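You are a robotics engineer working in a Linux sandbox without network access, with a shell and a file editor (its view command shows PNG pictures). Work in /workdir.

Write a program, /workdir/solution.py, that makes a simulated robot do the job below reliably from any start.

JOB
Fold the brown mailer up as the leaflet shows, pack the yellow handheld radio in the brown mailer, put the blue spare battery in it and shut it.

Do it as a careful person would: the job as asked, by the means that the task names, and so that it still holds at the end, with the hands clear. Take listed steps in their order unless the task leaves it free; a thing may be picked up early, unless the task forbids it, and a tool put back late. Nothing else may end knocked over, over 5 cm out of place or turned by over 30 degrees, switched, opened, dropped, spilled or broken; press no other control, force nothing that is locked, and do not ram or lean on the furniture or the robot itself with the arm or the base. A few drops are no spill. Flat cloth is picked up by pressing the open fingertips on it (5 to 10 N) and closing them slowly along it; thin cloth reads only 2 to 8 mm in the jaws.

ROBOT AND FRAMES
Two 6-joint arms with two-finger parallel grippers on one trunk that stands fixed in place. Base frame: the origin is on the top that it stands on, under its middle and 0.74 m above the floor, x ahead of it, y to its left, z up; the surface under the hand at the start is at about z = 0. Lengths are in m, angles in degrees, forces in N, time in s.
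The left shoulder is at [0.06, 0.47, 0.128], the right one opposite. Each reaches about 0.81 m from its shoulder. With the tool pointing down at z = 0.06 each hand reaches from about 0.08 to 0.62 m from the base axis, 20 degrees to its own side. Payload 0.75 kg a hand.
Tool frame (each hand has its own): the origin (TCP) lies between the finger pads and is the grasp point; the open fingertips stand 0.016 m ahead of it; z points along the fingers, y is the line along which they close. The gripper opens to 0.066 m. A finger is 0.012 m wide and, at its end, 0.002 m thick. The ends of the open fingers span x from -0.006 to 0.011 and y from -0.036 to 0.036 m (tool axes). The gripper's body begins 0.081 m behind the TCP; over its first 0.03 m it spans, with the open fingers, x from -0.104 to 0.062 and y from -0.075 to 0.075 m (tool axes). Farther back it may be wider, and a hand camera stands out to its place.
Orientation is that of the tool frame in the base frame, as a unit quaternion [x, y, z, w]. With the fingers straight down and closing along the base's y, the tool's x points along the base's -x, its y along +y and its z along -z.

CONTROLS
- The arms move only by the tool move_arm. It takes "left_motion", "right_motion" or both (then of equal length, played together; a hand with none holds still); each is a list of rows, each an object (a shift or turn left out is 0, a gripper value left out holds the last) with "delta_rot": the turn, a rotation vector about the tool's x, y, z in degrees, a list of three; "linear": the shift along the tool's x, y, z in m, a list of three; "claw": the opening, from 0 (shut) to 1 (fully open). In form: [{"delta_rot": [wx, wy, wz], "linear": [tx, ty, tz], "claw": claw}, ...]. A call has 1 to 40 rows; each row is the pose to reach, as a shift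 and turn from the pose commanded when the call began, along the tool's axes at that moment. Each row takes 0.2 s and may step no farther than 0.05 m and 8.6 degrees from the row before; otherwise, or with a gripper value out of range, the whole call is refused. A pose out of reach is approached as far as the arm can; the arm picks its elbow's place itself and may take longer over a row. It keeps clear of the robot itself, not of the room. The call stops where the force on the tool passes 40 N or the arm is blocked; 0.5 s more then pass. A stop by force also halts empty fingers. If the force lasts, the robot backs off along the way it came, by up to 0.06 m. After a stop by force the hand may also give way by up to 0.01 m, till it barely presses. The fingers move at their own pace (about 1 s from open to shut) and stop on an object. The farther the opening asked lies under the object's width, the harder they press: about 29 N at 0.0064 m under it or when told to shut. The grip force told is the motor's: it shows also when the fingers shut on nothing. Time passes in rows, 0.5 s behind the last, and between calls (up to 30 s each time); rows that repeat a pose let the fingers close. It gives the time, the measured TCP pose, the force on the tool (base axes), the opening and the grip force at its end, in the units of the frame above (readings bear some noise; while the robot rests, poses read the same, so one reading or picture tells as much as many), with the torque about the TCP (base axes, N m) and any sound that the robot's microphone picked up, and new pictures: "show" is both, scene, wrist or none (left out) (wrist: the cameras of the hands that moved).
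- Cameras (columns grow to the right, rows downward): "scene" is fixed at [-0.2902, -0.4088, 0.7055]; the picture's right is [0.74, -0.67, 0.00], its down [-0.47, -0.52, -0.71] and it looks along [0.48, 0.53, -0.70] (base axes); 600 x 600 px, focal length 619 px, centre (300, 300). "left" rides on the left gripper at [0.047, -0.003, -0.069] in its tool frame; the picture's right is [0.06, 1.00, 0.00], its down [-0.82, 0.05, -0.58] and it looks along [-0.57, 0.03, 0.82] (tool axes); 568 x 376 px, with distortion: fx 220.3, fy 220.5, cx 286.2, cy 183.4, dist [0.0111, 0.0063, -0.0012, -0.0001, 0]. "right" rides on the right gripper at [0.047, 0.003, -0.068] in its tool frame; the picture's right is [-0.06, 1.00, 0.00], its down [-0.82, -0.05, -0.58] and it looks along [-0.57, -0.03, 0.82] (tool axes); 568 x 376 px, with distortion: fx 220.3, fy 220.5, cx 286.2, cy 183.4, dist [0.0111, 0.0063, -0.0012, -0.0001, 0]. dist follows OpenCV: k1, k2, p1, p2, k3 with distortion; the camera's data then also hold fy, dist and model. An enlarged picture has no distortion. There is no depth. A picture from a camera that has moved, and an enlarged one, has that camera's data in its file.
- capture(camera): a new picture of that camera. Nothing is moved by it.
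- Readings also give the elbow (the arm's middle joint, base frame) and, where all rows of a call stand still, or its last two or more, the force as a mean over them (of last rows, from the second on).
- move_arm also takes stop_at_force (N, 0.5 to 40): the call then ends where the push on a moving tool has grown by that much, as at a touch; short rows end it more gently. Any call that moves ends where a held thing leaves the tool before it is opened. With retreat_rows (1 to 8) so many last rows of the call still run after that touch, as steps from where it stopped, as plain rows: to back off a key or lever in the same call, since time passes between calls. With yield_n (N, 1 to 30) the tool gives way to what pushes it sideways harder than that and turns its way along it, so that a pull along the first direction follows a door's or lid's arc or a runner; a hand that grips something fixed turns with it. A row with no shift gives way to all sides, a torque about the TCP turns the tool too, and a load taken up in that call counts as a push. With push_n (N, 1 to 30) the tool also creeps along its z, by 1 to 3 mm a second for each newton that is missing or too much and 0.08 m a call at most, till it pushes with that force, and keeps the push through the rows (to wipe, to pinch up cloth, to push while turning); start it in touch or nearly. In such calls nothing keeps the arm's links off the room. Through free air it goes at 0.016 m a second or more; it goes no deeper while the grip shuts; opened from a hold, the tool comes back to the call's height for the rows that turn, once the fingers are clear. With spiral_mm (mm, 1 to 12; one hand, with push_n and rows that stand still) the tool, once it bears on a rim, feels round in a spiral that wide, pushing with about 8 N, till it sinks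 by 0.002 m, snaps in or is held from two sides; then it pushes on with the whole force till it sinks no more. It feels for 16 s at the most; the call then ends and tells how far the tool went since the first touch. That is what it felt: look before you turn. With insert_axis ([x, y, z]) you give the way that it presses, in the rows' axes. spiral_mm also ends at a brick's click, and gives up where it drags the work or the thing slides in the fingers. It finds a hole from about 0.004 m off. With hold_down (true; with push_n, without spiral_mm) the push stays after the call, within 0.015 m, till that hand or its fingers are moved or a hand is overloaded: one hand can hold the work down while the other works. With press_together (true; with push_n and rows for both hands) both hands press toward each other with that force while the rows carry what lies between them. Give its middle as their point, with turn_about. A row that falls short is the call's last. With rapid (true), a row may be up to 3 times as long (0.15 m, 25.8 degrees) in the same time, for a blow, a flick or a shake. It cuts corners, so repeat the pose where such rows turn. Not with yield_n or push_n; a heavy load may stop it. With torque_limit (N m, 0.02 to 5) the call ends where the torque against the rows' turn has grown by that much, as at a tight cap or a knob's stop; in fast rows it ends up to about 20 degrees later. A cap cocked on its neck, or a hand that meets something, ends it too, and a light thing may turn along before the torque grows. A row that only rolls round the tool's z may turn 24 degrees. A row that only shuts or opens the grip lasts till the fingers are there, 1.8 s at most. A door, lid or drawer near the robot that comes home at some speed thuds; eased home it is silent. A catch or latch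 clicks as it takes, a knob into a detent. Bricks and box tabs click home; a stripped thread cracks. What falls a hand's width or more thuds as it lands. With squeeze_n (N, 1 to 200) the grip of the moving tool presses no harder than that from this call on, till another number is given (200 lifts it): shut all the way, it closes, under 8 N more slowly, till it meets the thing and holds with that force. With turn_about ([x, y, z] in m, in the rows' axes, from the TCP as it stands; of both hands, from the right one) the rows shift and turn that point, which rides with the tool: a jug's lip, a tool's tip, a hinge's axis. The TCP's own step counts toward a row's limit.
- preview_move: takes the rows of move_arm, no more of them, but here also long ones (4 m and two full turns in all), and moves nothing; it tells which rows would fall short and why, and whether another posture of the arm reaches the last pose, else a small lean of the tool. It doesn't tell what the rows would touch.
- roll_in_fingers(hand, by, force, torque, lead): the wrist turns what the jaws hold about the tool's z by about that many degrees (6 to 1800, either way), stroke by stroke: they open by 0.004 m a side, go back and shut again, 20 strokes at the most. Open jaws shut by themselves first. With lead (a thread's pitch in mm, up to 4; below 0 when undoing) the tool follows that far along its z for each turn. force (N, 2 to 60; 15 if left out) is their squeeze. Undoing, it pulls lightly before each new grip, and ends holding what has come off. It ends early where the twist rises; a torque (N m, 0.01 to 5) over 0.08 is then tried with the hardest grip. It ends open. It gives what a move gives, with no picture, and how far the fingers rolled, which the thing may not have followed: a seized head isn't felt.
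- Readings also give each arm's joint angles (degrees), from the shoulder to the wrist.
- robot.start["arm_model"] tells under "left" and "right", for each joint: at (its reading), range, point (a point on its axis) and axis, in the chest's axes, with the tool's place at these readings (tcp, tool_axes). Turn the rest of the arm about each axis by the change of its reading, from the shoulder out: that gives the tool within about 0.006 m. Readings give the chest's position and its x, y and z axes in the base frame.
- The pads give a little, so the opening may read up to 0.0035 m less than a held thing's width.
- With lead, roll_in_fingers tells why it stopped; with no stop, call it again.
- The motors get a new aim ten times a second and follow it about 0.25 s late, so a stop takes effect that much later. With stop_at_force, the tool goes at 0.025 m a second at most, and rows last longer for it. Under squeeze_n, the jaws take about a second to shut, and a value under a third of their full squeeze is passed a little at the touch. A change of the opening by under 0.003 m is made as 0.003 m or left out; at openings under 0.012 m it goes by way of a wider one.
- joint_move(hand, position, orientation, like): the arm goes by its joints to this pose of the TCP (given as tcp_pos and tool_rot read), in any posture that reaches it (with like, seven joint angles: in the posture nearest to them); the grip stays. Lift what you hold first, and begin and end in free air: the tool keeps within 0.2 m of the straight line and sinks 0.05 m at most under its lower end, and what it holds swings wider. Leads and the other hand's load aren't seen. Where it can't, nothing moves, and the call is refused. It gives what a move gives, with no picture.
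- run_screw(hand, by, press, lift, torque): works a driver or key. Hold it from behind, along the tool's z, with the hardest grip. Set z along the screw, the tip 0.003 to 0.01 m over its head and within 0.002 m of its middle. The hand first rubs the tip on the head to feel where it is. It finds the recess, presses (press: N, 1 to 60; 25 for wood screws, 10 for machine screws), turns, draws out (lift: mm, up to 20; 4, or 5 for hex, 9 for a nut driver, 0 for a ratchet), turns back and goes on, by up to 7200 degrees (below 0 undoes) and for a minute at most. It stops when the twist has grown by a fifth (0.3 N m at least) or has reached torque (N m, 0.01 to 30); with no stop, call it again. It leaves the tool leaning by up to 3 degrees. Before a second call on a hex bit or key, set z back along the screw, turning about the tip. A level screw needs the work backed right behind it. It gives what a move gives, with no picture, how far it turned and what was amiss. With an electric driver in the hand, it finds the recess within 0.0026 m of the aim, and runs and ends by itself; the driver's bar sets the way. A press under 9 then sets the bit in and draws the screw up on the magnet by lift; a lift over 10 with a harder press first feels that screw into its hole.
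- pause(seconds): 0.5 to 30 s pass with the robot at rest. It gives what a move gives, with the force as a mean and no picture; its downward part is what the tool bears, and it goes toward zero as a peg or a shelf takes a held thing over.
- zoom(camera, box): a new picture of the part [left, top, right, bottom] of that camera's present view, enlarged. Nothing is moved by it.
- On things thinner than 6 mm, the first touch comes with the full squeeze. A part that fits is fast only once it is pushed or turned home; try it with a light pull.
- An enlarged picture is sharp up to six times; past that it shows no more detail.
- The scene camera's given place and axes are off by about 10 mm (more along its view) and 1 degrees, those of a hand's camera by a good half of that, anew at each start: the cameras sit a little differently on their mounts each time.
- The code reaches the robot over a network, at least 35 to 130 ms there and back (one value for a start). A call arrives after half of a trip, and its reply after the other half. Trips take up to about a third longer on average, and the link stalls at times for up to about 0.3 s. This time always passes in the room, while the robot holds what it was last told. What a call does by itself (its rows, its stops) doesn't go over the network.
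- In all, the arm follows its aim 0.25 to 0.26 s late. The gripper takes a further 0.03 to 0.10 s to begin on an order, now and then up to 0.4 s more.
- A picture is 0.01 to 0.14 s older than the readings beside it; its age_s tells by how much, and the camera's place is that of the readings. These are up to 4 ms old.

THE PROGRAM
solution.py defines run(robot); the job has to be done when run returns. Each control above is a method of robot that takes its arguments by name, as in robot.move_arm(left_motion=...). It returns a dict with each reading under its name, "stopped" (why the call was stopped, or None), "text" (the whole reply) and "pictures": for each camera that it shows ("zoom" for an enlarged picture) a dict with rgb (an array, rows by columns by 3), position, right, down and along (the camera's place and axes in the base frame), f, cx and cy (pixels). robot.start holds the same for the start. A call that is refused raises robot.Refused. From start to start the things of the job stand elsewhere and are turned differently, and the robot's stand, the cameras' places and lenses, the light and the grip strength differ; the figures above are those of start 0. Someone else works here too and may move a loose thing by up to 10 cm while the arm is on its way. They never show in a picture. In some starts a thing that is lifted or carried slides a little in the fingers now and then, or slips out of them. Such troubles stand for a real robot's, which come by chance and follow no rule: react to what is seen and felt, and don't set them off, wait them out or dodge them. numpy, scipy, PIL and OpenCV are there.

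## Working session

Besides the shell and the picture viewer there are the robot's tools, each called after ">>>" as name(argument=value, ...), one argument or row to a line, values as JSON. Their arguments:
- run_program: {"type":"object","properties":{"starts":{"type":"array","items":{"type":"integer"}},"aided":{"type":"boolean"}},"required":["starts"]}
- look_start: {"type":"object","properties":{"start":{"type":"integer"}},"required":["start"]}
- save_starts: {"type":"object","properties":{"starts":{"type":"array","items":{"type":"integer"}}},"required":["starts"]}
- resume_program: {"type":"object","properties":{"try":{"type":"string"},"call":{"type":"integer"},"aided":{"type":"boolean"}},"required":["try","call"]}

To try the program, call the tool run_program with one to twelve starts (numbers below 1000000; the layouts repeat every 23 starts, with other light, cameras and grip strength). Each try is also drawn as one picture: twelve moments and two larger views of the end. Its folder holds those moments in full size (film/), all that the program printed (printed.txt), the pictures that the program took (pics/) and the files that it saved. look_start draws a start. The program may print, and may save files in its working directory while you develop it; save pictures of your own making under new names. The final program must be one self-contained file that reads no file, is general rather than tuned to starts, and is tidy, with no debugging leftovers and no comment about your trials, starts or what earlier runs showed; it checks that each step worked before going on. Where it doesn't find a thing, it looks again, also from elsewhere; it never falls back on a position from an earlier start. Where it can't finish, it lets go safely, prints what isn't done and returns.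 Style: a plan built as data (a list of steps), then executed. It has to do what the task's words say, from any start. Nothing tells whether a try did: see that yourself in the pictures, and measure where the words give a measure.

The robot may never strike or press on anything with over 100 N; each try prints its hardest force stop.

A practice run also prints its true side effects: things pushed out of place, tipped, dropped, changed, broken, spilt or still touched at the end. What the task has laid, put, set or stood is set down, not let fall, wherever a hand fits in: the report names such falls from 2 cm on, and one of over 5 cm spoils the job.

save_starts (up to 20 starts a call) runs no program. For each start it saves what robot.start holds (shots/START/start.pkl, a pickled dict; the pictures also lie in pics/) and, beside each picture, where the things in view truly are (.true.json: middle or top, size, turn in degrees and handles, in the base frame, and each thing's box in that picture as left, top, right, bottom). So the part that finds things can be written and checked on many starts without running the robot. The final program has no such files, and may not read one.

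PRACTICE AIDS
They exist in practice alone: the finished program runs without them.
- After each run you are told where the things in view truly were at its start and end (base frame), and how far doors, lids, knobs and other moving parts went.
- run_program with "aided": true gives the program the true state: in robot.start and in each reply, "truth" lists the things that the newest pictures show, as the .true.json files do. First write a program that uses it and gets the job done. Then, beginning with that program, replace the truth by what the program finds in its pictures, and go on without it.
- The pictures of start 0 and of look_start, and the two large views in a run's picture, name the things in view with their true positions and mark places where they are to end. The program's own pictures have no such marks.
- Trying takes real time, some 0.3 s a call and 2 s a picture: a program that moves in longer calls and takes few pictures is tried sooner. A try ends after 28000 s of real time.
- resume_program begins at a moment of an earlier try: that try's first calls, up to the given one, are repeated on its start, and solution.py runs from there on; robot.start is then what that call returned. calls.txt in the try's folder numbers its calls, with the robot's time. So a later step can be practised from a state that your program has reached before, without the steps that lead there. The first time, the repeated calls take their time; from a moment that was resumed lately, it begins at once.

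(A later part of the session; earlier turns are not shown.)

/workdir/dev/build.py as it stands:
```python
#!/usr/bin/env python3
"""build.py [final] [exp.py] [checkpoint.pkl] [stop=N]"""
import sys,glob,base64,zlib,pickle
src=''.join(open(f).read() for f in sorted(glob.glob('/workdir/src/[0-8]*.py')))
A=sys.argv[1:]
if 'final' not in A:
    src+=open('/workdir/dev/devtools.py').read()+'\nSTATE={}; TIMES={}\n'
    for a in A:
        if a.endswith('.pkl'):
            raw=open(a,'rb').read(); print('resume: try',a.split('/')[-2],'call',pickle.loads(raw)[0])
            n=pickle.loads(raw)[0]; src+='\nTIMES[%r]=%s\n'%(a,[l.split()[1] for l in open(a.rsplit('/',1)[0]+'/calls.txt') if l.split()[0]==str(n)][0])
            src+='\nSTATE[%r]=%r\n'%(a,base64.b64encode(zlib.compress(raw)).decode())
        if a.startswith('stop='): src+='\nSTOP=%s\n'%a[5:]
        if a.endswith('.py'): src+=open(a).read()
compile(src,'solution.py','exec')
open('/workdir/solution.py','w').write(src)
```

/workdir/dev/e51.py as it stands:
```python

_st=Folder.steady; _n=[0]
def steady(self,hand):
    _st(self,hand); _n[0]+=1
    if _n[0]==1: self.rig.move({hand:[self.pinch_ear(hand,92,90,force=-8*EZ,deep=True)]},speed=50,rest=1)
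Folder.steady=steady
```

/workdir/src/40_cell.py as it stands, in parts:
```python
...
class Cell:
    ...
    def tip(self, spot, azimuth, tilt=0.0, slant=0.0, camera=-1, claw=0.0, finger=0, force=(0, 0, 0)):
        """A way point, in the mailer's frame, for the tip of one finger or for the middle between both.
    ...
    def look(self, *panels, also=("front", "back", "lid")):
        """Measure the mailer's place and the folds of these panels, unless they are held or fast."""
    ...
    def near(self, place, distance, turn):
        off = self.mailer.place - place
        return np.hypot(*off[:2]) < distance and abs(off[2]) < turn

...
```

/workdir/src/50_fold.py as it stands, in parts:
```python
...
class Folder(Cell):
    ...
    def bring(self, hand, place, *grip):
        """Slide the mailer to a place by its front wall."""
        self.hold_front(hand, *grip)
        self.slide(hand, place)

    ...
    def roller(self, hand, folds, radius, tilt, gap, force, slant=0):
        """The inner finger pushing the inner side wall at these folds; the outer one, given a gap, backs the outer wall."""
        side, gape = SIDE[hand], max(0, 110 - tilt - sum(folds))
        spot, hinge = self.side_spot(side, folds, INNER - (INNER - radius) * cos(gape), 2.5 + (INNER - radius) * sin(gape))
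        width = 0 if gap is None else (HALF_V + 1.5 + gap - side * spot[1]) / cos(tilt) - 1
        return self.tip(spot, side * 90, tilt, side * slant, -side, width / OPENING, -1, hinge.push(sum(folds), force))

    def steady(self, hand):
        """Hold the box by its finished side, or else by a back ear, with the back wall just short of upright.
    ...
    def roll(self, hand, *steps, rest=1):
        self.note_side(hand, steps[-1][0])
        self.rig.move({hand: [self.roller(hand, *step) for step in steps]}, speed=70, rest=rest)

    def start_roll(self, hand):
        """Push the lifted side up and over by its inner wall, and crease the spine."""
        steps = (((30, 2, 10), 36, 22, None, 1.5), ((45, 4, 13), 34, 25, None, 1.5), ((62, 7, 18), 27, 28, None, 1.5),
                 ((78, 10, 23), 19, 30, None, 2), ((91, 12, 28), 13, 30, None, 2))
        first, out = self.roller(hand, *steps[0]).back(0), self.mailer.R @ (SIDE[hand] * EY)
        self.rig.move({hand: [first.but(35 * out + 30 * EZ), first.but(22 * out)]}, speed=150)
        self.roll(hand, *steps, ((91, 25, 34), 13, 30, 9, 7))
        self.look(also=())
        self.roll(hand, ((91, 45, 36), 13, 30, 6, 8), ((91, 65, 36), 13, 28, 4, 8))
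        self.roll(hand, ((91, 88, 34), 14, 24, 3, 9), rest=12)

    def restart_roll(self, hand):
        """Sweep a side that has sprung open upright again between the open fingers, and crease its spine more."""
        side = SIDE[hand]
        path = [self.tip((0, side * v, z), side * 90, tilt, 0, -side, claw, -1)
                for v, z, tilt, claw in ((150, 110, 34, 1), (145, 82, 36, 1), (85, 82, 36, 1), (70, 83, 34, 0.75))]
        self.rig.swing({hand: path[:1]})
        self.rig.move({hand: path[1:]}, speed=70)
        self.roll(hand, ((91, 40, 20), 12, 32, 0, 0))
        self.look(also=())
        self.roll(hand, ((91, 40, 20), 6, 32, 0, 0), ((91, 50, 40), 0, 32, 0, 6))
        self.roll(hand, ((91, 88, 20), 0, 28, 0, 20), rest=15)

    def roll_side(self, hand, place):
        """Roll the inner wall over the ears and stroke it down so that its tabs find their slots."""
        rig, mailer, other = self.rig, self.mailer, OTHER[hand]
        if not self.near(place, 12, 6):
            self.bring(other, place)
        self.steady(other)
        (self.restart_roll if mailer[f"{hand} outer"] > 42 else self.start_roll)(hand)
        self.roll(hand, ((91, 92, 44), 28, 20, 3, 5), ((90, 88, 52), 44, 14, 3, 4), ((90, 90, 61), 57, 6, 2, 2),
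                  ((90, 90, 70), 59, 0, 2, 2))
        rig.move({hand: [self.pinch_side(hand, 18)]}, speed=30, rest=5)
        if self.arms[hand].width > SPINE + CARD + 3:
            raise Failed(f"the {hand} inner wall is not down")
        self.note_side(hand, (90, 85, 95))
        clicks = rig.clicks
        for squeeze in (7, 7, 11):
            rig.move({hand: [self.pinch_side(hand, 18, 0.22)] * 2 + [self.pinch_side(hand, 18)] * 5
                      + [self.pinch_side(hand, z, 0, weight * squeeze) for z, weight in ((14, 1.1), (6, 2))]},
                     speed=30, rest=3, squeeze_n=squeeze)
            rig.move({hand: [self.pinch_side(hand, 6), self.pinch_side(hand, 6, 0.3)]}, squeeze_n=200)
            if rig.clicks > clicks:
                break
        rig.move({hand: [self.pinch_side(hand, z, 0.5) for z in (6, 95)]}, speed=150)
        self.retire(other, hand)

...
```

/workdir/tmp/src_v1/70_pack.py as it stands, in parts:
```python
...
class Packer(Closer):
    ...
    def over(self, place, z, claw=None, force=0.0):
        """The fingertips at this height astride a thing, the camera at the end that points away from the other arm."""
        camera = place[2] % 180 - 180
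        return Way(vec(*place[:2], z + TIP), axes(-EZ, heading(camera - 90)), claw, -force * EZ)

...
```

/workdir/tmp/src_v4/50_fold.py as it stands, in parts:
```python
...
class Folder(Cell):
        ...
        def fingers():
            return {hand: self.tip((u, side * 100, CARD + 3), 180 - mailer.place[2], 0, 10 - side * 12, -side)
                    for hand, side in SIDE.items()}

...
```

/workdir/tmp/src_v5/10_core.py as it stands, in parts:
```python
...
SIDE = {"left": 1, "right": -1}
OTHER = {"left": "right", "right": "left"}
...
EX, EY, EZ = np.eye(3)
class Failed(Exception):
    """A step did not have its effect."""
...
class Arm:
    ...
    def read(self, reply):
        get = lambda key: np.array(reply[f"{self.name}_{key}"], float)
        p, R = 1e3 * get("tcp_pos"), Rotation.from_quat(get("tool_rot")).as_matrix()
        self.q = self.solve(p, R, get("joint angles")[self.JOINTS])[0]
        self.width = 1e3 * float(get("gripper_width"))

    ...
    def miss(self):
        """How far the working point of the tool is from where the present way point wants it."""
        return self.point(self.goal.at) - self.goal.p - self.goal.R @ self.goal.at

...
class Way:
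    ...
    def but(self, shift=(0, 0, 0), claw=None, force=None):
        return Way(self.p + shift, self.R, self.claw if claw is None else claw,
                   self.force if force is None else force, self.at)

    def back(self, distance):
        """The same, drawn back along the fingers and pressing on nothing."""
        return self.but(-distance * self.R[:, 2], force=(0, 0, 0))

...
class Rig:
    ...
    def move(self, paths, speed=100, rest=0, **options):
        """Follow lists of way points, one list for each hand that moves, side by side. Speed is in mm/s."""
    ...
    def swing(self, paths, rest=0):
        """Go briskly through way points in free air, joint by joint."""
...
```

```bash
cd /workdir && cp -r src tmp/src_v6 && python3 - <<'E'
p='src/50_fold.py'; s=open(p).read()
a=s.index('    def start_roll(self, hand):'); b=s.index('        self.roll(hand, ((91, 92, 44), 28, 20, 3, 5)')
new='''    def start_roll(self, hand):
        """Push the lifted side up and over by its inner wall."""
        steps = (((30, 2, 10), 36, 22, None, 1.5), ((45, 4, 13), 34, 25, None, 1.5), ((62, 7, 18), 27, 28, None, 1.5),
                 ((78, 10, 23), 19, 30, None, 2), ((91, 12, 28), 13, 30, None, 2))
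        first, out = self.roller(hand, *steps[0]).back(0), self.mailer.R @ (SIDE[hand] * EY)
        self.rig.move({hand: [first.but(35 * out + 30 * EZ), first.but(22 * out)]}, speed=150)
        self.roll(hand, *steps, ((91, 25, 34), 13, 30, 9, 7))

    def restart_roll(self, hand):
        """Sweep a side that has sprung open upright again between the open fingers."""
        side = SIDE[hand]
        path = [self.tip((0, side * v, z), side * 90, tilt, 0, -side, claw, -1)
                for v, z, tilt, claw in ((150, 110, 34, 1), (145, 82, 36, 1), (85, 82, 36, 1), (70, 83, 34, 0.75))]
        self.rig.swing({hand: path[:1]})
        self.rig.move({hand: path[1:]}, speed=70)
        self.roll(hand, ((91, 40, 25), 13, 30, 6, 2))

    def crease_side(self, hand):
        """Bend the spine and the inner wall over and hold them so."""
        self.roll(hand, ((91, 45, 36), 13, 30, 6, 8), ((91, 65, 36), 13, 28, 4, 8))
        self.roll(hand, ((91, 88, 34), 14, 24, 3, 9), rest=12)
        if self.arms[hand].miss()[2] > 6:
            raise Failed(f"the {hand} inner wall has landed on something")

    def crease_spine(self, hand):
        """Press the spine flat where the inner wall already hangs over."""
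        self.roll(hand, ((91, 40, 20), 12, 32, 0, 0), ((91, 40, 20), 6, 32, 0, 0), ((91, 50, 40), 0, 32, 0, 6))
        self.roll(hand, ((91, 88, 20), 0, 28, 0, 20), rest=15)

    def roll_side(self, hand, place):
        """Roll the inner wall over the ears and stroke it down so that its tabs find their slots."""
        rig, mailer, other = self.rig, self.mailer, OTHER[hand]
        if not self.near(place, 12, 6):
            self.bring(other, place)
        self.steady(other)
        creased = mailer[f"{hand} spine"] + mailer[f"{hand} inner"] > 80
        (self.restart_roll if mailer[f"{hand} outer"] > 42 else self.start_roll)(hand)
        self.look(also=())
        (self.crease_spine if creased else self.crease_side)(hand)
'''
s=s[:a]+new+s[b:]
open(p,'w').write(s)
E
for d in runs/06[0-6]_start*; do grep -h 'roll<start_roll' $d/log.txt | awk 'NR%3==0' | grep -o '[lr]\[[^]]*\]e\[[^]]*\]' | tr '\n' ' '; echo ${d##*/}; done; python3 dev/build.py dev/e51.py runs/064_start15/ck_10.pkl stop=12
```

```text
r[10,-73,66]e[10,-2,-2] l[0,75,81]e[0,-1,0] 060_start12
060_start13
060_start15
r[0,-70,71]e[0,0,3] l[2,75,80]e[2,-2,-1] 060_start16
r[8,-73,66]e[8,-2,-3] l[0,73,83]e[0,-4,2] 060_start17
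r[6,-72,68]e[6,-1,-1] l[0,74,82]e[0,-3,1] 060_start19
060_start20
060_start22
r[7,-72,67]e[7,-1,-2] l[0,74,82]e[0,-3,1] 060_start23
r[1,-74,72]e[1,-3,3] l[-1,74,83]e[-1,-3,2] 060_start4
060_start5
060_start6
r[4,-73,68]e[4,-2,-1] 061_start1
r[8,-71,72]e[8,-1,3] 061_start10
r[5,-74,69]e[5,-3,0] 061_start13
r[9,-73,71]e[9,-2,2] 061_start15
061_start2
r[7,-73,72]e[7,-3,3] 061_start20
r[10,-74,70]e[10,-4,1] 061_start22
r[5,-72,68]e[5,-2,-1] 061_start5
r[6,-73,68]e[6,-2,-1] 061_start6
r[11,-73,71]e[11,-2,2] 061_start7
r[7,-73,67]e[7,-3,-2] 061_start8
r[5,-73,68]e[5,-2,-1] 061_start9
062_start5
r[8,-72,65]e[8,-2,-3] 063_start5
r[8,-73,66]e[8,-3,-3] l[0,76,81]e[0,0,-1] 064_start13
r[11,-73,71]e[11,-2,2] r[1,-76,79]e[1,1,-2] 064_start15
r[11,-73,70]e[11,-3,1] l[-1,74,82]e[-1,-3,0] 064_start2
r[3,-71,71]e[3,-1,2] l[1,75,81]e[1,-2,0] 064_start5
r[10,-73,65]e[10,-2,-4] l[0,73,80]e[0,-4,-1] 064_start6
r[8,-75,71]e[8,-4,2] 064_start8
r[0,-75,53]e[0,-5,-8] 065_start8
r[1,-75,50]e[1,-5,-11] 066_start15
resume: try 064_start15 call 193
```

```bash
cd /workdir && for d in runs/06[0-8]_start*; do echo -n "${d##*/}: "; grep -h -B1 'roll<roll_side' $d/log.txt | grep -v '^--\|!!' | grep -o ' [lr]\[[^]]*\]e\[[^]]*\]F[^ ]*\|Rinner=[0-9]*\|Linner=[0-9]*' | tr '\n' ' ' | cut -c1-260; echo; done
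```

```text
060_start12:  l[27,88,28]e[-2,1,-3]F[4,-3,-2]w2  r[-1,-222,51]e[-1,0,0]F[0,0,1]w0  r[0,-76,83]e[0,1,1]F[0,3,6]w28 Rinner=28  r[7,-72,55]e[7,-2,-6]F[2,1,5]w26 Rinner=59  r[0,-62,14]e[0,0,2]F[0,-6,1]w29 Rinner=78  r[-5,-89,29]e[-5,-1,-6]F[-2,-1,2]w8  l[2,222,50]e[2,0,-1]F[0,

060_start13: 
060_start15: 
060_start16:  l[30,88,29]e[1,0,-2]F[3,-2,0]w2  r[0,-220,49]e[0,1,-2]F[-1,-1,1]w0  r[-6,-75,79]e[-6,2,-2]F[-1,3,4]w28 Rinner=15  r[-1,-71,50]e[-1,-1,-11]F[-1,3,5]w26 Rinner=64  r[-4,-63,9]e[-4,-1,-3]F[1,-8,1]w32 Rinner=77  r[-4,-89,31]e[-4,-2,-4]F[-4,-3,6]w8  l[1,221,50]e[1

060_start17:  l[28,87,29]e[-1,0,-2]F[3,-2,2]w2  r[0,-222,50]e[0,0,-1]F[1,-1,2]w0  r[-3,-76,81]e[-3,1,0]F[0,2,5]w28 Rinner=30  r[4,-73,53]e[4,-3,-8]F[0,1,4]w28 Rinner=62  r[0,-62,11]e[0,-1,-1]F[-1,-8,1]w32 Rinner=78  r[-1,-89,30]e[-1,-1,-5]F[1,4,2]w8  l[0,221,52]e[0,-1,1]F[

060_start19:  l[29,87,30]e[0,-1,-1]F[2,-2,2]w2  r[1,-223,50]e[1,-1,-1]F[0,-1,2]w0  r[-4,-75,81]e[-4,2,0]F[-1,3,6]w28 Rinner=26  r[4,-72,55]e[4,-2,-6]F[1,2,5]w26 Rinner=65  r[1,-63,11]e[1,-1,-1]F[0,-8,1]w32 Rinner=82  r[2,-89,30]e[2,-1,-5]F[5,5,4]w8  l[0,223,50]e[0,1,-1]F[1

060_start20: 
060_start22: 
060_start23:  l[29,87,30]e[1,0,0]F[3,-2,2]w2  r[1,-224,49]e[1,-2,-2]F[-1,-2,0]w0  r[-3,-76,81]e[-3,1,0]F[1,4,6]w28 Rinner=19  r[5,-75,52]e[5,-5,-9]F[1,-2,4]w28 Rinner=63  r[1,-63,12]e[1,-1,0]F[0,-6,1]w32 Rinner=75  r[-1,-91,32]e[-1,-3,-3]F[-3,-4,4]w8  l[0,223,50]e[0,1,-1]F

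060_start4:  l[28,88,28]e[0,1,-2]F[4,-2,0]w2  r[1,-222,51]e[1,0,0]F[0,0,2]w0  r[-1,-76,80]e[-1,1,-1]F[2,2,5]w27 Rinner=21  r[1,-73,71]e[1,-3,10]F[0,-16,20]w27 Rinner=23  r[0,-64,11]e[0,-2,0]F[0,-7,1]w30 Rinner=81  r[-3,-139,36]e[1,-1,0]F[0,-3,1]w66  r[0,-93,47]e[0,-1,-2]F

060_start5: 
060_start6: 
061_start1:  l[28,88,30]e[-1,0,0]F[3,-2,2]w2  r[-1,-222,51]e[-1,0,0]F[0,0,1]w0  r[-5,-76,81]e[-5,1,0]F[-1,2,5]w27 Rinner=28  r[1,-76,50]e[1,-6,-11]F[0,-1,3]w27 Rinner=83  r[0,-63,10]e[0,-2,-1]F[1,-8,2]w32 Rinner=96  r[-25,-168,64]e[-25,-76,15]F[0,-2,2]w66  l[23,88,23]e[-1

061_start10:  l[28,87,29]e[0,0,-2]F[3,-2,1]w2  r[-1,-223,51]e[-1,-2,0]F[0,-1,1]w0  r[-3,-75,83]e[-3,2,2]F[0,1,5]w27 Rinner=18  r[8,-71,71]e[8,0,10]F[4,-12,17]w27 Rinner=21  r[-1,-61,13]e[-1,1,1]F[2,-7,1]w32 Rinner=99  r[2,-171,74]e[7,-32,39]F[-1,2,-2]w66  r[15,-131,93]e[15

061_start13:  l[29,87,31]e[0,0,0]F[3,-3,2]w2  r[0,-223,53]e[0,-1,2]F[-1,-1,0]w0  r[-4,-74,83]e[-4,3,2]F[0,3,6]w28 Rinner=21  r[2,-75,52]e[2,-5,-9]F[2,-1,4]w28 Rinner=77  r[-1,-62,13]e[-1,0,1]F[0,-10,2]w31 Rinner=89  r[-6,-141,38]e[-1,-3,2]F[0,-4,1]w66  r[-4,-94,49]e[-4,-2,

061_start15:  l[29,88,29]e[0,1,-2]F[4,-3,1]w2  r[0,-221,53]e[0,1,2]F[0,0,2]w0  r[-6,-76,81]e[-6,1,0]F[-1,2,5]w27 Rinner=16  r[4,-73,53]e[4,-3,-8]F[0,1,5]w28 Rinner=73  r[-3,-63,12]e[-3,-1,0]F[0,-7,2]w30 Rinner=96  r[3,-174,80]e[8,-35,44]F[-2,4,-1]w66  r[21,-134,99]e[21,-42

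061_start2: 
061_start20:  l[28,87,29]e[-1,0,-2]F[4,-4,1]w2  r[1,-225,49]e[1,-3,-2]F[1,-3,1]w0  r[2,-76,82]e[2,1,0]F[0,3,5]w28 Rinner=13  r[6,-73,56]e[6,-3,-5]F[1,1,7]w28 Rinner=80  r[4,-62,14]e[4,0,2]F[0,-8,2]w31 Rinner=96  r[-5,-138,35]e[0,1,-1]F[0,-4,1]w66  r[-3,-92,47]e[-3,0,-2]F[-

061_start22:  l[28,88,29]e[0,0,-2]F[3,-3,-1]w2  r[0,-223,53]e[0,-1,2]F[0,-1,2]w0  r[-2,-77,82]e[-2,0,1]F[0,3,6]w27 Rinner=14  r[5,-74,52]e[5,-4,-9]F[2,1,5]w27 Rinner=81  r[2,-64,11]e[2,-2,-1]F[0,-8,0]w32 Rinner=98  r[-26,-167,68]e[-26,-75,19]F[0,-1,1]w66  l[22,90,22]e[-1,3

061_start5:  l[29,89,29]e[0,2,-1]F[4,-2,1]w2  r[0,-220,52]e[0,2,1]F[0,0,0]w0  r[-3,-73,84]e[-3,3,3]F[0,5,5]w28 Rinner=29  r[3,-74,52]e[3,-4,-9]F[2,-2,4]w28 Rinner=77  r[-1,-61,11]e[-1,0,-1]F[1,-7,0]w32 Rinner=93  r[-5,-139,36]e[0,-1,-1]F[0,-3,0]w66  r[-2,-93,48]e[-2,0,-1]

061_start6:  l[30,88,30]e[2,0,0]F[3,-3,1]w2  r[0,-223,50]e[0,-1,-1]F[1,0,2]w0  r[-2,-75,82]e[-2,2,1]F[0,1,6]w28 Rinner=30  r[4,-72,55]e[4,-2,-6]F[1,1,6]w28 Rinner=82  r[1,-62,14]e[1,0,2]F[1,-5,3]w32 Rinner=102  r[-4,-141,36]e[1,-3,0]F[-1,-4,1]w66  r[-2,-93,48]e[-2,-1,-1]F

061_start7:  l[28,89,30]e[-1,1,0]F[3,-1,0]w2  r[2,-221,53]e[2,1,2]F[0,-1,1]w0  r[2,-75,81]e[2,2,0]F[1,3,5]w27 Rinner=23  r[7,-73,53]e[7,-3,-8]F[2,0,5]w28 Rinner=82  r[3,-62,13]e[3,0,1]F[0,-8,1]w32 Rinner=99  r[-12,-152,48]e[-12,-59,-1]F[0,-4,2]w66  l[24,88,24]e[0,1,-1]F[3

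061_start8:  l[28,88,28]e[-1,1,-3]F[4,-3,0]w2  r[1,-221,54]e[1,1,3]F[0,0,2]w0  r[-2,-74,84]e[-2,3,2]F[0,4,6]w28 Rinner=31  r[4,-74,53]e[4,-4,-8]F[1,-2,5]w28 Rinner=71  r[-1,-62,13]e[-1,0,1]F[0,-9,3]w32 Rinner=88  r[-19,-165,58]e[-19,-72,9]F[1,-3,2]w66  l[22,88,22]e[-2,1,-

061_start9:  l[28,88,29]e[-1,1,-1]F[2,-2,2]w2  r[0,-223,49]e[0,-1,-2]F[-1,-1,1]w0  r[-2,-76,81]e[-2,1,0]F[1,3,6]w28 Rinner=16  r[4,-73,56]e[4,-3,-6]F[2,0,6]w28 Rinner=77  r[2,-63,11]e[2,-1,-1]F[1,-8,0]w32 Rinner=96  r[-5,-138,36]e[0,0,0]F[0,-4,1]w66  r[-2,-94,47]e[-2,-2,-

062_start5: 
063_start5:  l[28,88,28]e[0,1,-2]F[3,-3,0]w2  r[0,-222,51]e[0,0,0]F[0,0,1]w0  r[-2,-75,82]e[-2,2,1]F[1,2,7]w28 Rinner=16  r[5,-75,52]e[5,-5,-9]F[1,0,4]w28 Rinner=51  r[0,-62,10]e[0,-1,-2]F[0,-8,0]w32 Rinner=66 

064_start13:  l[28,87,28]e[0,-1,-2]F[3,-3,3]w2  r[1,-223,49]e[1,-1,-2]F[0,-1,2]w0  r[1,-74,82]e[1,3,1]F[1,3,5]w28 Rinner=22  r[7,-72,55]e[7,-2,-6]F[2,1,6]w28 Rinner=38  r[4,-63,11]e[4,-1,-1]F[0,-7,2]w32 Rinner=62  r[-2,-90,32]e[-2,-3,-3]F[-3,-2,4]w9  l[0,223,52]e[0,1,1]F[0

064_start15:  l[28,87,30]e[0,0,-1]F[2,-1,2]w2  r[-1,-223,50]e[-1,-1,-1]F[0,0,2]w0  r[-2,-77,79]e[-2,0,-2]F[0,-1,5]w27 Rinner=18  r[3,-51,63]e[3,11,51]F[0,7,2]w40 Rinner=38  l[27,88,29]e[-2,1,-2]F[3,-2,0]w2  r[1,-222,49]e[1,0,-2]F[1,-2,1]w0  r[1,-76,79]e[1,1,-2]F[-1,6,5]w27

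064_start2:  l[27,88,28]e[-1,1,-2]F[3,-3,-1]w2  r[4,-224,52]e[4,-2,1]F[0,-1,1]w0  r[1,-76,82]e[1,1,1]F[0,3,5]w27 Rinner=21  r[9,-74,55]e[9,-4,-6]F[1,0,5]w28 Rinner=59  r[3,-63,13]e[3,-1,1]F[0,-8,1]w32 Rinner=70  r[-2,-88,34]e[-2,-1,-1]F[1,3,8]w8  l[-1,223,52]e[-1,1,1]F[0,

064_start5:  l[28,88,28]e[0,1,-2]F[3,-2,2]w2  r[0,-221,51]e[0,1,0]F[0,0,2]w0  r[-4,-76,78]e[-4,1,-3]F[0,2,6]w28 Rinner=14  r[2,-71,54]e[2,-1,-7]F[0,1,6]w26 Rinner=50  r[-1,-60,12]e[-1,1,0]F[1,-6,0]w32 Rinner=64  r[-3,-90,32]e[-3,-2,-3]F[-5,-4,3]w8  l[0,222,51]e[0,0,0]F[1,

064_start6:  l[29,88,29]e[1,0,-2]F[4,-3,1]w2  r[0,-224,50]e[0,-2,-1]F[0,1,3]w0  r[-2,-77,79]e[-2,0,-2]F[1,2,6]w27 Rinner=17  r[7,-74,51]e[7,-4,-10]F[1,1,4]w28 Rinner=58  r[2,-62,11]e[2,0,-1]F[0,-5,1]w32 Rinner=64  r[-1,-87,33]e[-1,0,-2]F[1,4,7]w8  l[0,224,49]e[0,2,-2]F[0,

064_start8:  l[28,87,30]e[-1,0,0]F[3,-2,0]w2  r[0,-224,51]e[0,-2,0]F[0,-2,1]w0  r[-3,-77,80]e[-3,0,-1]F[0,1,5]w27 Rinner=23  r[5,-74,52]e[5,-4,-9]F[1,2,4]w28 Rinner=83  r[1,-62,10]e[1,0,-2]F[-1,-8,0]w32 Rinner=91  r[-7,-175,78]e[-2,-37,41]F[-1,5,-1]w66  r[6,-135,96]e[6,-4

065_start8:  l[25,87,26]e[-1,0,-1]F[3,-2,1]w2  r[0,-224,51]e[0,-2,0]F[1,-2,1]w0  r[-4,-77,81]e[-4,0,0]F[0,3,5]w28 Rinner=23  r[0,-75,53]e[0,-5,-8]F[0,-1,6]w28 Rinner=44  r[0,-64,10]e[0,-2,-2]F[0,-7,1]w32 Rinner=61 

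066_start15:  l[25,87,26]e[0,0,-1]F[3,-2,2]w2  r[-1,-223,50]e[-1,-1,-1]F[1,0,2]w0  r[-4,-76,81]e[-4,1,0]F[-1,1,5]w28 Rinner=18  r[1,-75,50]e[1,-5,-11]F[0,-1,4]w28 Rinner=49  r[-1,-63,11]e[-1,-1,-1]F[0,-8,1]w30 Rinner=62 

067_start8:  l[23,89,23]e[0,1,-1]F[3,0,6]w2  r[1,-225,50]e[1,-3,-1]F[0,0,2]w0  r[-3,-75,83]e[-3,2,2]F[0,5,5]w28 Rinner=31  r[-2,-76,53]e[-2,-5,-8]F[1,-1,4]w28 Rinner=49  r[0,-62,11]e[0,-1,-1]F[0,-7,1]w30 Rinner=63 

068_start15:  l[22,88,24]e[-1,0,-1]F[2,-2,6]w2  r[0,-223,51]e[0,-1,-1]F[0,0,2]w0  r[0,-76,82]e[0,1,1]F[1,2,5]w28 Rinner=20  r[1,-50,69]e[1,12,58]F[1,5,2]w47 Rinner=22  l[24,87,26]e[-1,0,-1]F[3,-2,2]w2  r[1,-150,110]e[1,0,0]F[1,5,0]w66  r[1,-71,81]e[1,-1,-2]F[0,-6,2]w50 Rin
```

>>> resume_program(
  try="064_start15",
  call=193,
  aided=true,
)

```text
start 15: the program ran to its end; ended at 413 s after 64 calls; force stops 0; side effects: none; picture: runs/070_start15/film.png
truly, at the start (base frame, m): brown mailer middle [0.162, 0.095, 0.002], turned -56.0 degrees; yellow handheld radio middle [0.173, -0.256, 0.021], turned -78.0 degrees; brown mailer inside top [0.165, 0.097, 0.003], turned -56.0 degrees; blue spare battery middle [0.073, -0.27, 0.019], turned -85.0 degrees; brown mailer right lid wing middle [0.362, 0.105, 0.002], turned to 0.0 degrees (shut 90.0, open 0.0); brown mailer right back ear middle [0.295, 0.05, 0.002], turned to 0.0 degrees (shut 90.0, open 0.0); brown mailer right outer wall middle [0.231, -0.008, 0.002], turned to -0.0 degrees (shut 90.0, open 0.0); brown mailer right wall top middle [0.251, -0.037, 0.002], turned to 0.0 degrees (shut 90.0, open 0.0); mailer leaflet middle [0.549, 0.144, 0.133], turned -73.0 degrees; brown mailer lid middle [0.304, 0.191, 0.002], turned to -0.0 degrees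 (shut 90.0, open 0.0); brown mailer right inner wall middle [0.271, -0.067, 0.002], turned to 0.0 degrees (shut 90.0, open 0.0); brown mailer back wall middle [0.234, 0.143, 0.002], turned to -0.0 degrees (shut 90.0, open 0.0); brown mailer tuck flap middle [0.371, 0.236, 0.002], turned to -0.0 degrees (shut 90.0, open 0.0); brown mailer right front ear middle [0.153, -0.045, 0.002], turned to -0.0 degrees (shut 90.0, open 0.0); brown mailer left lid wing middle [0.246, 0.276, 0.002], turned to 0.0 degrees (shut 90.0, open 0.0); brown mailer left back ear middle [0.17, 0.235, 0.002], turned to 0.0 degrees (shut 90.0, open 0.0)
truly, at the end (base frame, m): brown mailer middle [0.223, 0.137, 0.002], turned -99.0 degrees; yellow handheld radio middle [0.173, -0.256, 0.021], turned -78.0 degrees; brown mailer inside top [0.227, 0.136, 0.003], turned -99.0 degrees; blue spare battery middle [0.073, -0.27, 0.019], turned -85.0 degrees; brown mailer right lid wing middle [0.305, 0.019, 0.098], turned to 0.6 degrees (shut 90.0, open 0.0); brown mailer right wall top middle [0.21, 0.05, 0.067], turned to 88.2 degrees (shut 90.0, open 0.0); brown mailer left lid wing middle [0.337, 0.224, 0.098], turned to 0.1 degrees (shut 90.0, open 0.0); brown mailer left front ear middle [0.207, 0.23, 0.033], turned to 85.9 degrees (shut 90.0, open 0.0); brown mailer right back ear middle [0.241, 0.045, 0.034], turned to 89.5 degrees (shut 90.0, open 0.0); brown mailer right outer wall middle [0.209, 0.047, 0.034], turned to 89.6 degrees (shut 90.0, open 0.0); brown mailer right inner wall middle [0.21, 0.054, 0.035], turned to 91.2 degrees (shut 90.0, open 0.0); brown mailer left back ear middle [0.269, 0.22, 0.034], turned to 86.0 degrees (shut 90.0, open 0.0); brown mailer right front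 ear middle [0.179, 0.055, 0.033], turned to 89.5 degrees (shut 90.0, open 0.0); brown mailer left wall top middle [0.248, 0.294, 0.002], turned to 0.0 degrees (shut 90.0, open 0.0); brown mailer left outer wall middle [0.243, 0.259, 0.002], turned to 0.0 degrees (shut 90.0, open 0.0); brown mailer left inner wall middle [0.254, 0.329, 0.002], turned to -0.0 degrees (shut 90.0, open 0.0)
truly, parts that move: brown mailer right lid wing turns from 90 (shut) to 0 (open) degrees: 0 at the start, 0 to 0.7 on the way, 0.6 at the end; brown mailer right back ear turns from 90 (shut) to 0 (open) degrees: 0 at the start, 0 to 90.1 on the way, 89.5 at the end; brown mailer right outer wall turns from 90 (shut) to 0 (open) degrees: -0 at the start, -0 to 90.4 on the way, 89.6 at the end; brown mailer right wall top turns from 90 (shut) to 0 (open) degrees: 0 at the start, 0 to 89.2 on the way, 88.2 at the end; brown mailer lid turns from 90 (shut) to 0 (open) degrees: -0 at the start, -51.1 to -0 on the way, -51.1 at the end; brown mailer right inner wall turns from 90 (shut) to 0 (open) degrees: 0 at the start, 0 to 111.1 on the way, 91.2 at the end; brown mailer back wall turns from 90 (shut) to 0 (open) degrees: -0 at the start, -0 to 92.5 on the way, 87.6 at the end; brown mailer tuck flap turns from 90 (shut) to 0 (open) degrees: -0 at the start, -0 to -0 on the way, -0 at the end
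Trouble with the step 'roll the right side over': the right inner wall has landed on something.
LEFT 11
```

```bash
cd /workdir && sed -i 's/if self.arms\[hand\].miss()\[2\] > 6:/if self.arms[hand].miss()[2] > 4:/' src/50_fold.py && for s in 8 15 2 5; do echo "-- $s"; awk '/^== 2 /{f=1} /^== 3 /{f=0} f' runs/064_start$s/log.txt | cut -c1-200 | grep -v 'bear_down\|withdraw\|retire\|release' | head -24; done
```

```text
-- 8
== 2 raise the front wall call 37 t 67 > 
41 approach<crack~ l[-133,27,14]e[-4,2,2]F[-1,-2,2]w66 > 
44 crack<scoop_front l[-119,25,1]e[0,0,0]F[-16,5,5]w66 r[38,-3,5]e[2,2,0]F[4,1,14]w0 > 
45 crack<scoop_front l[-106,29,36]e[1,4,-5]F[-9,1,-3]w66 > back=2 mai[146,135,3,-19,2] front=28 Rfe=-4
46 scoop_front<raise_front l[-132,24,31]e[1,-1,-2]F[1,-3,-1]w66 r[41,-3,5]e[5,2,0]F[1,0,14]w0 > back=0 mai[146,135,2,-19,0] front=8 Rfe=-1
47 scoop_front<raise_front l[-73,24,21]e[-13,-1,-3]F[-16,7,8]w22 > mai[165,131,2,-24,0] front=40 Rfe=-4
48 lean_front<scoop_front l[-47,21,31]e[11,-4,6]F[6,0,14]w7 > mai[163,132,2,-23,0] front=64 Rfe=-1
## Trouble with the step 'raise the front wall': the left hand did not get the front; its fingers stand 7 mm apart.
55 recover~ l[-29,91,233]e[1,-1,-2]F[1,-2,2]w66 r[37,-116,234]e[-1,-2,-1]F[1,5,1]w66 > 
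58 LOOK recover [145. 133. -18.]->[165. 130. -23.] front=32 back=0 lid=-0 359:430/355:406/296:511 OUTLINE+983 > 
62 LOOK run<_run_code [165. 130. -23.]->[165. 130. -23.] front=32 back=-1 lid=1 Lfe=1 Rfe=-1 342:483/342:442/311:513 > 
66 approach<scoop_front~ l[-119,23,33]e[5,-2,0]F[0,-1,2]w66 > 
67 scoop_front<raise_front l[-64,24,25]e[-3,-1,1]F[-7,3,3]w21 > front=73
68 lean_front<scoop_front l[-58,24,25]e[0,-1,0]F[2,-5,0]w2 > front=79
73 raise_front l[-18,29,30]e[-12,4,-4]F[-13,6,24]w40 > mai[167,137,2,-25,0] front=142 Lfe=-7 Rfe=-7
75 raise_front l[-72,25,127]e[-1,0,2]F[1,1,-2]w41 > front=86 Lfe=-11 Rfe=-11
80 LOOK run<_run_code [165. 130. -23.]->[170. 138. -25.] front=84 back=-1 lid=1 Lfe=-11 Rfe=-11 300:408/390:474/347:528 > 
-- 15
== 2 raise the front wall call 37 t 67 > 
41 approach<crack~ l[-129,25,14]e[0,0,2]F[-1,-1,2]w66 > 
43 crack<scoop_front l[-118,26,0]e[1,1,-1]F[-17,6,9]w66 r[39,-3,4]e[3,2,0]F[6,-4,15]w0 > 
44 crack<scoop_front l[-106,29,36]e[0,4,-5]F[-2,0,-3]w66 > mai[145,138,2,-19,0] front=19
45 scoop_front<raise_front l[-133,25,33]e[1,0,0]F[2,-2,0]w66 r[40,-3,4]e[5,2,0]F[2,-2,15]w0 > front=6
46 scoop_front<raise_front l[-62,25,22]e[-2,0,-3]F[-5,3,0]w21 > mai[157,137,2,-23,0] front=59
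47 lean_front<scoop_front l[-51,24,26]e[7,-1,1]F[5,-4,2]w3 > mai[151,140,2,-22,0] front=75
52 raise_front l[-15,30,28]e[-9,5,-7]F[-9,4,21]w40 > mai[153,147,2,-22,0] front=141 Lfe=-5 Rfe=-6
54 raise_front l[-72,25,124]e[-1,0,-1]F[0,0,-2]w41 > front=85 Lfe=-7
59 LOOK run<_run_code [145. 138. -17.]->[156. 150. -22.] front=81 back=-1 lid=2 Lfe=-8 Rfe=-4 300:446/313:460/347:467 > 
-- 2
== 2 raise the front wall call 37 t 67 > 
41 approach<crack~ l[-129,25,13]e[0,0,1]F[0,-1,1]w66 > 
42 crack<scoop_front l[-119,26,-1]e[0,1,-1]F[-15,3,2]w66 r[38,-4,4]e[2,1,0]F[5,-5,17]w0 > 
43 crack<scoop_front l[-95,29,40]e[12,4,-1]F[0,0,-3]w66 > mai[140,146,2,-17,0] front=7
44 scoop_front<raise_front l[-133,25,35]e[1,0,2]F[0,-1,2]w66 r[39,-4,4]e[3,1,0]F[1,-4,17]w0 > 
45 scoop_front<raise_front l[-62,24,25]e[-2,-1,0]F[-4,2,1]w21 > mai[150,146,2,-19,0] front=65
46 lean_front<scoop_front l[-52,24,27]e[7,-1,2]F[6,-5,2]w3 > mai[148,147,2,-18,0] front=75
51 raise_front l[-15,29,28]e[-9,4,-6]F[-8,2,15]w40 > mai[150,153,2,-20,0] front=140 Lfe=-4 Rfe=-4
53 raise_front l[-71,25,126]e[-1,0,1]F[0,0,-3]w38 > front=83
58 LOOK run<_run_code [144. 139. -16.]->[157. 149. -21.] front=81 back=-0 lid=0 Lfe=-2 Rfe=-5 301:432/364:477/392:555 > 
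-- 5
== 2 raise the front wall call 37 t 66 > 
41 approach<crack~ l[-130,24,13]e[-1,-1,0]F[0,-1,2]w66 > 
42 crack<scoop_front l[-119,26,1]e[0,1,0]F[-16,5,7]w66 r[38,-5,5]e[2,0,0]F[6,-2,16]w0 > 
43 crack<scoop_front l[-97,30,40]e[10,5,-1]F[0,1,-3]w66 > mai[144,146,2,-24,0] front=5
44 scoop_front<raise_front l[-133,23,35]e[1,-2,1]F[1,-3,-2]w66 r[39,-4,5]e[4,1,0]F[2,1,16]w0 > 
45 scoop_front<raise_front l[-63,24,25]e[-2,-1,0]F[-5,4,0]w21 > front=71
46 lean_front<scoop_front l[-56,24,27]e[2,-1,2]F[6,-6,0]w2 > front=77
51 raise_front l[-15,28,31]e[-9,3,-3]F[-10,4,22]w40 > mai[148,151,2,-26,0] front=141 Lfe=-6 Rfe=-6
53 raise_front l[-70,26,125]e[1,1,0]F[1,1,-3]w41 > front=85 Lfe=-9 Rfe=-9
58 LOOK run<_run_code [144. 146. -23.]->[152. 153. -26.] front=83 back=-0 lid=1 Lfe=-10 Rfe=-10 331:447/375:480/301:434 > 
```

```bash
cd /workdir && python3 dev/build.py
```

```text
(no output)
```

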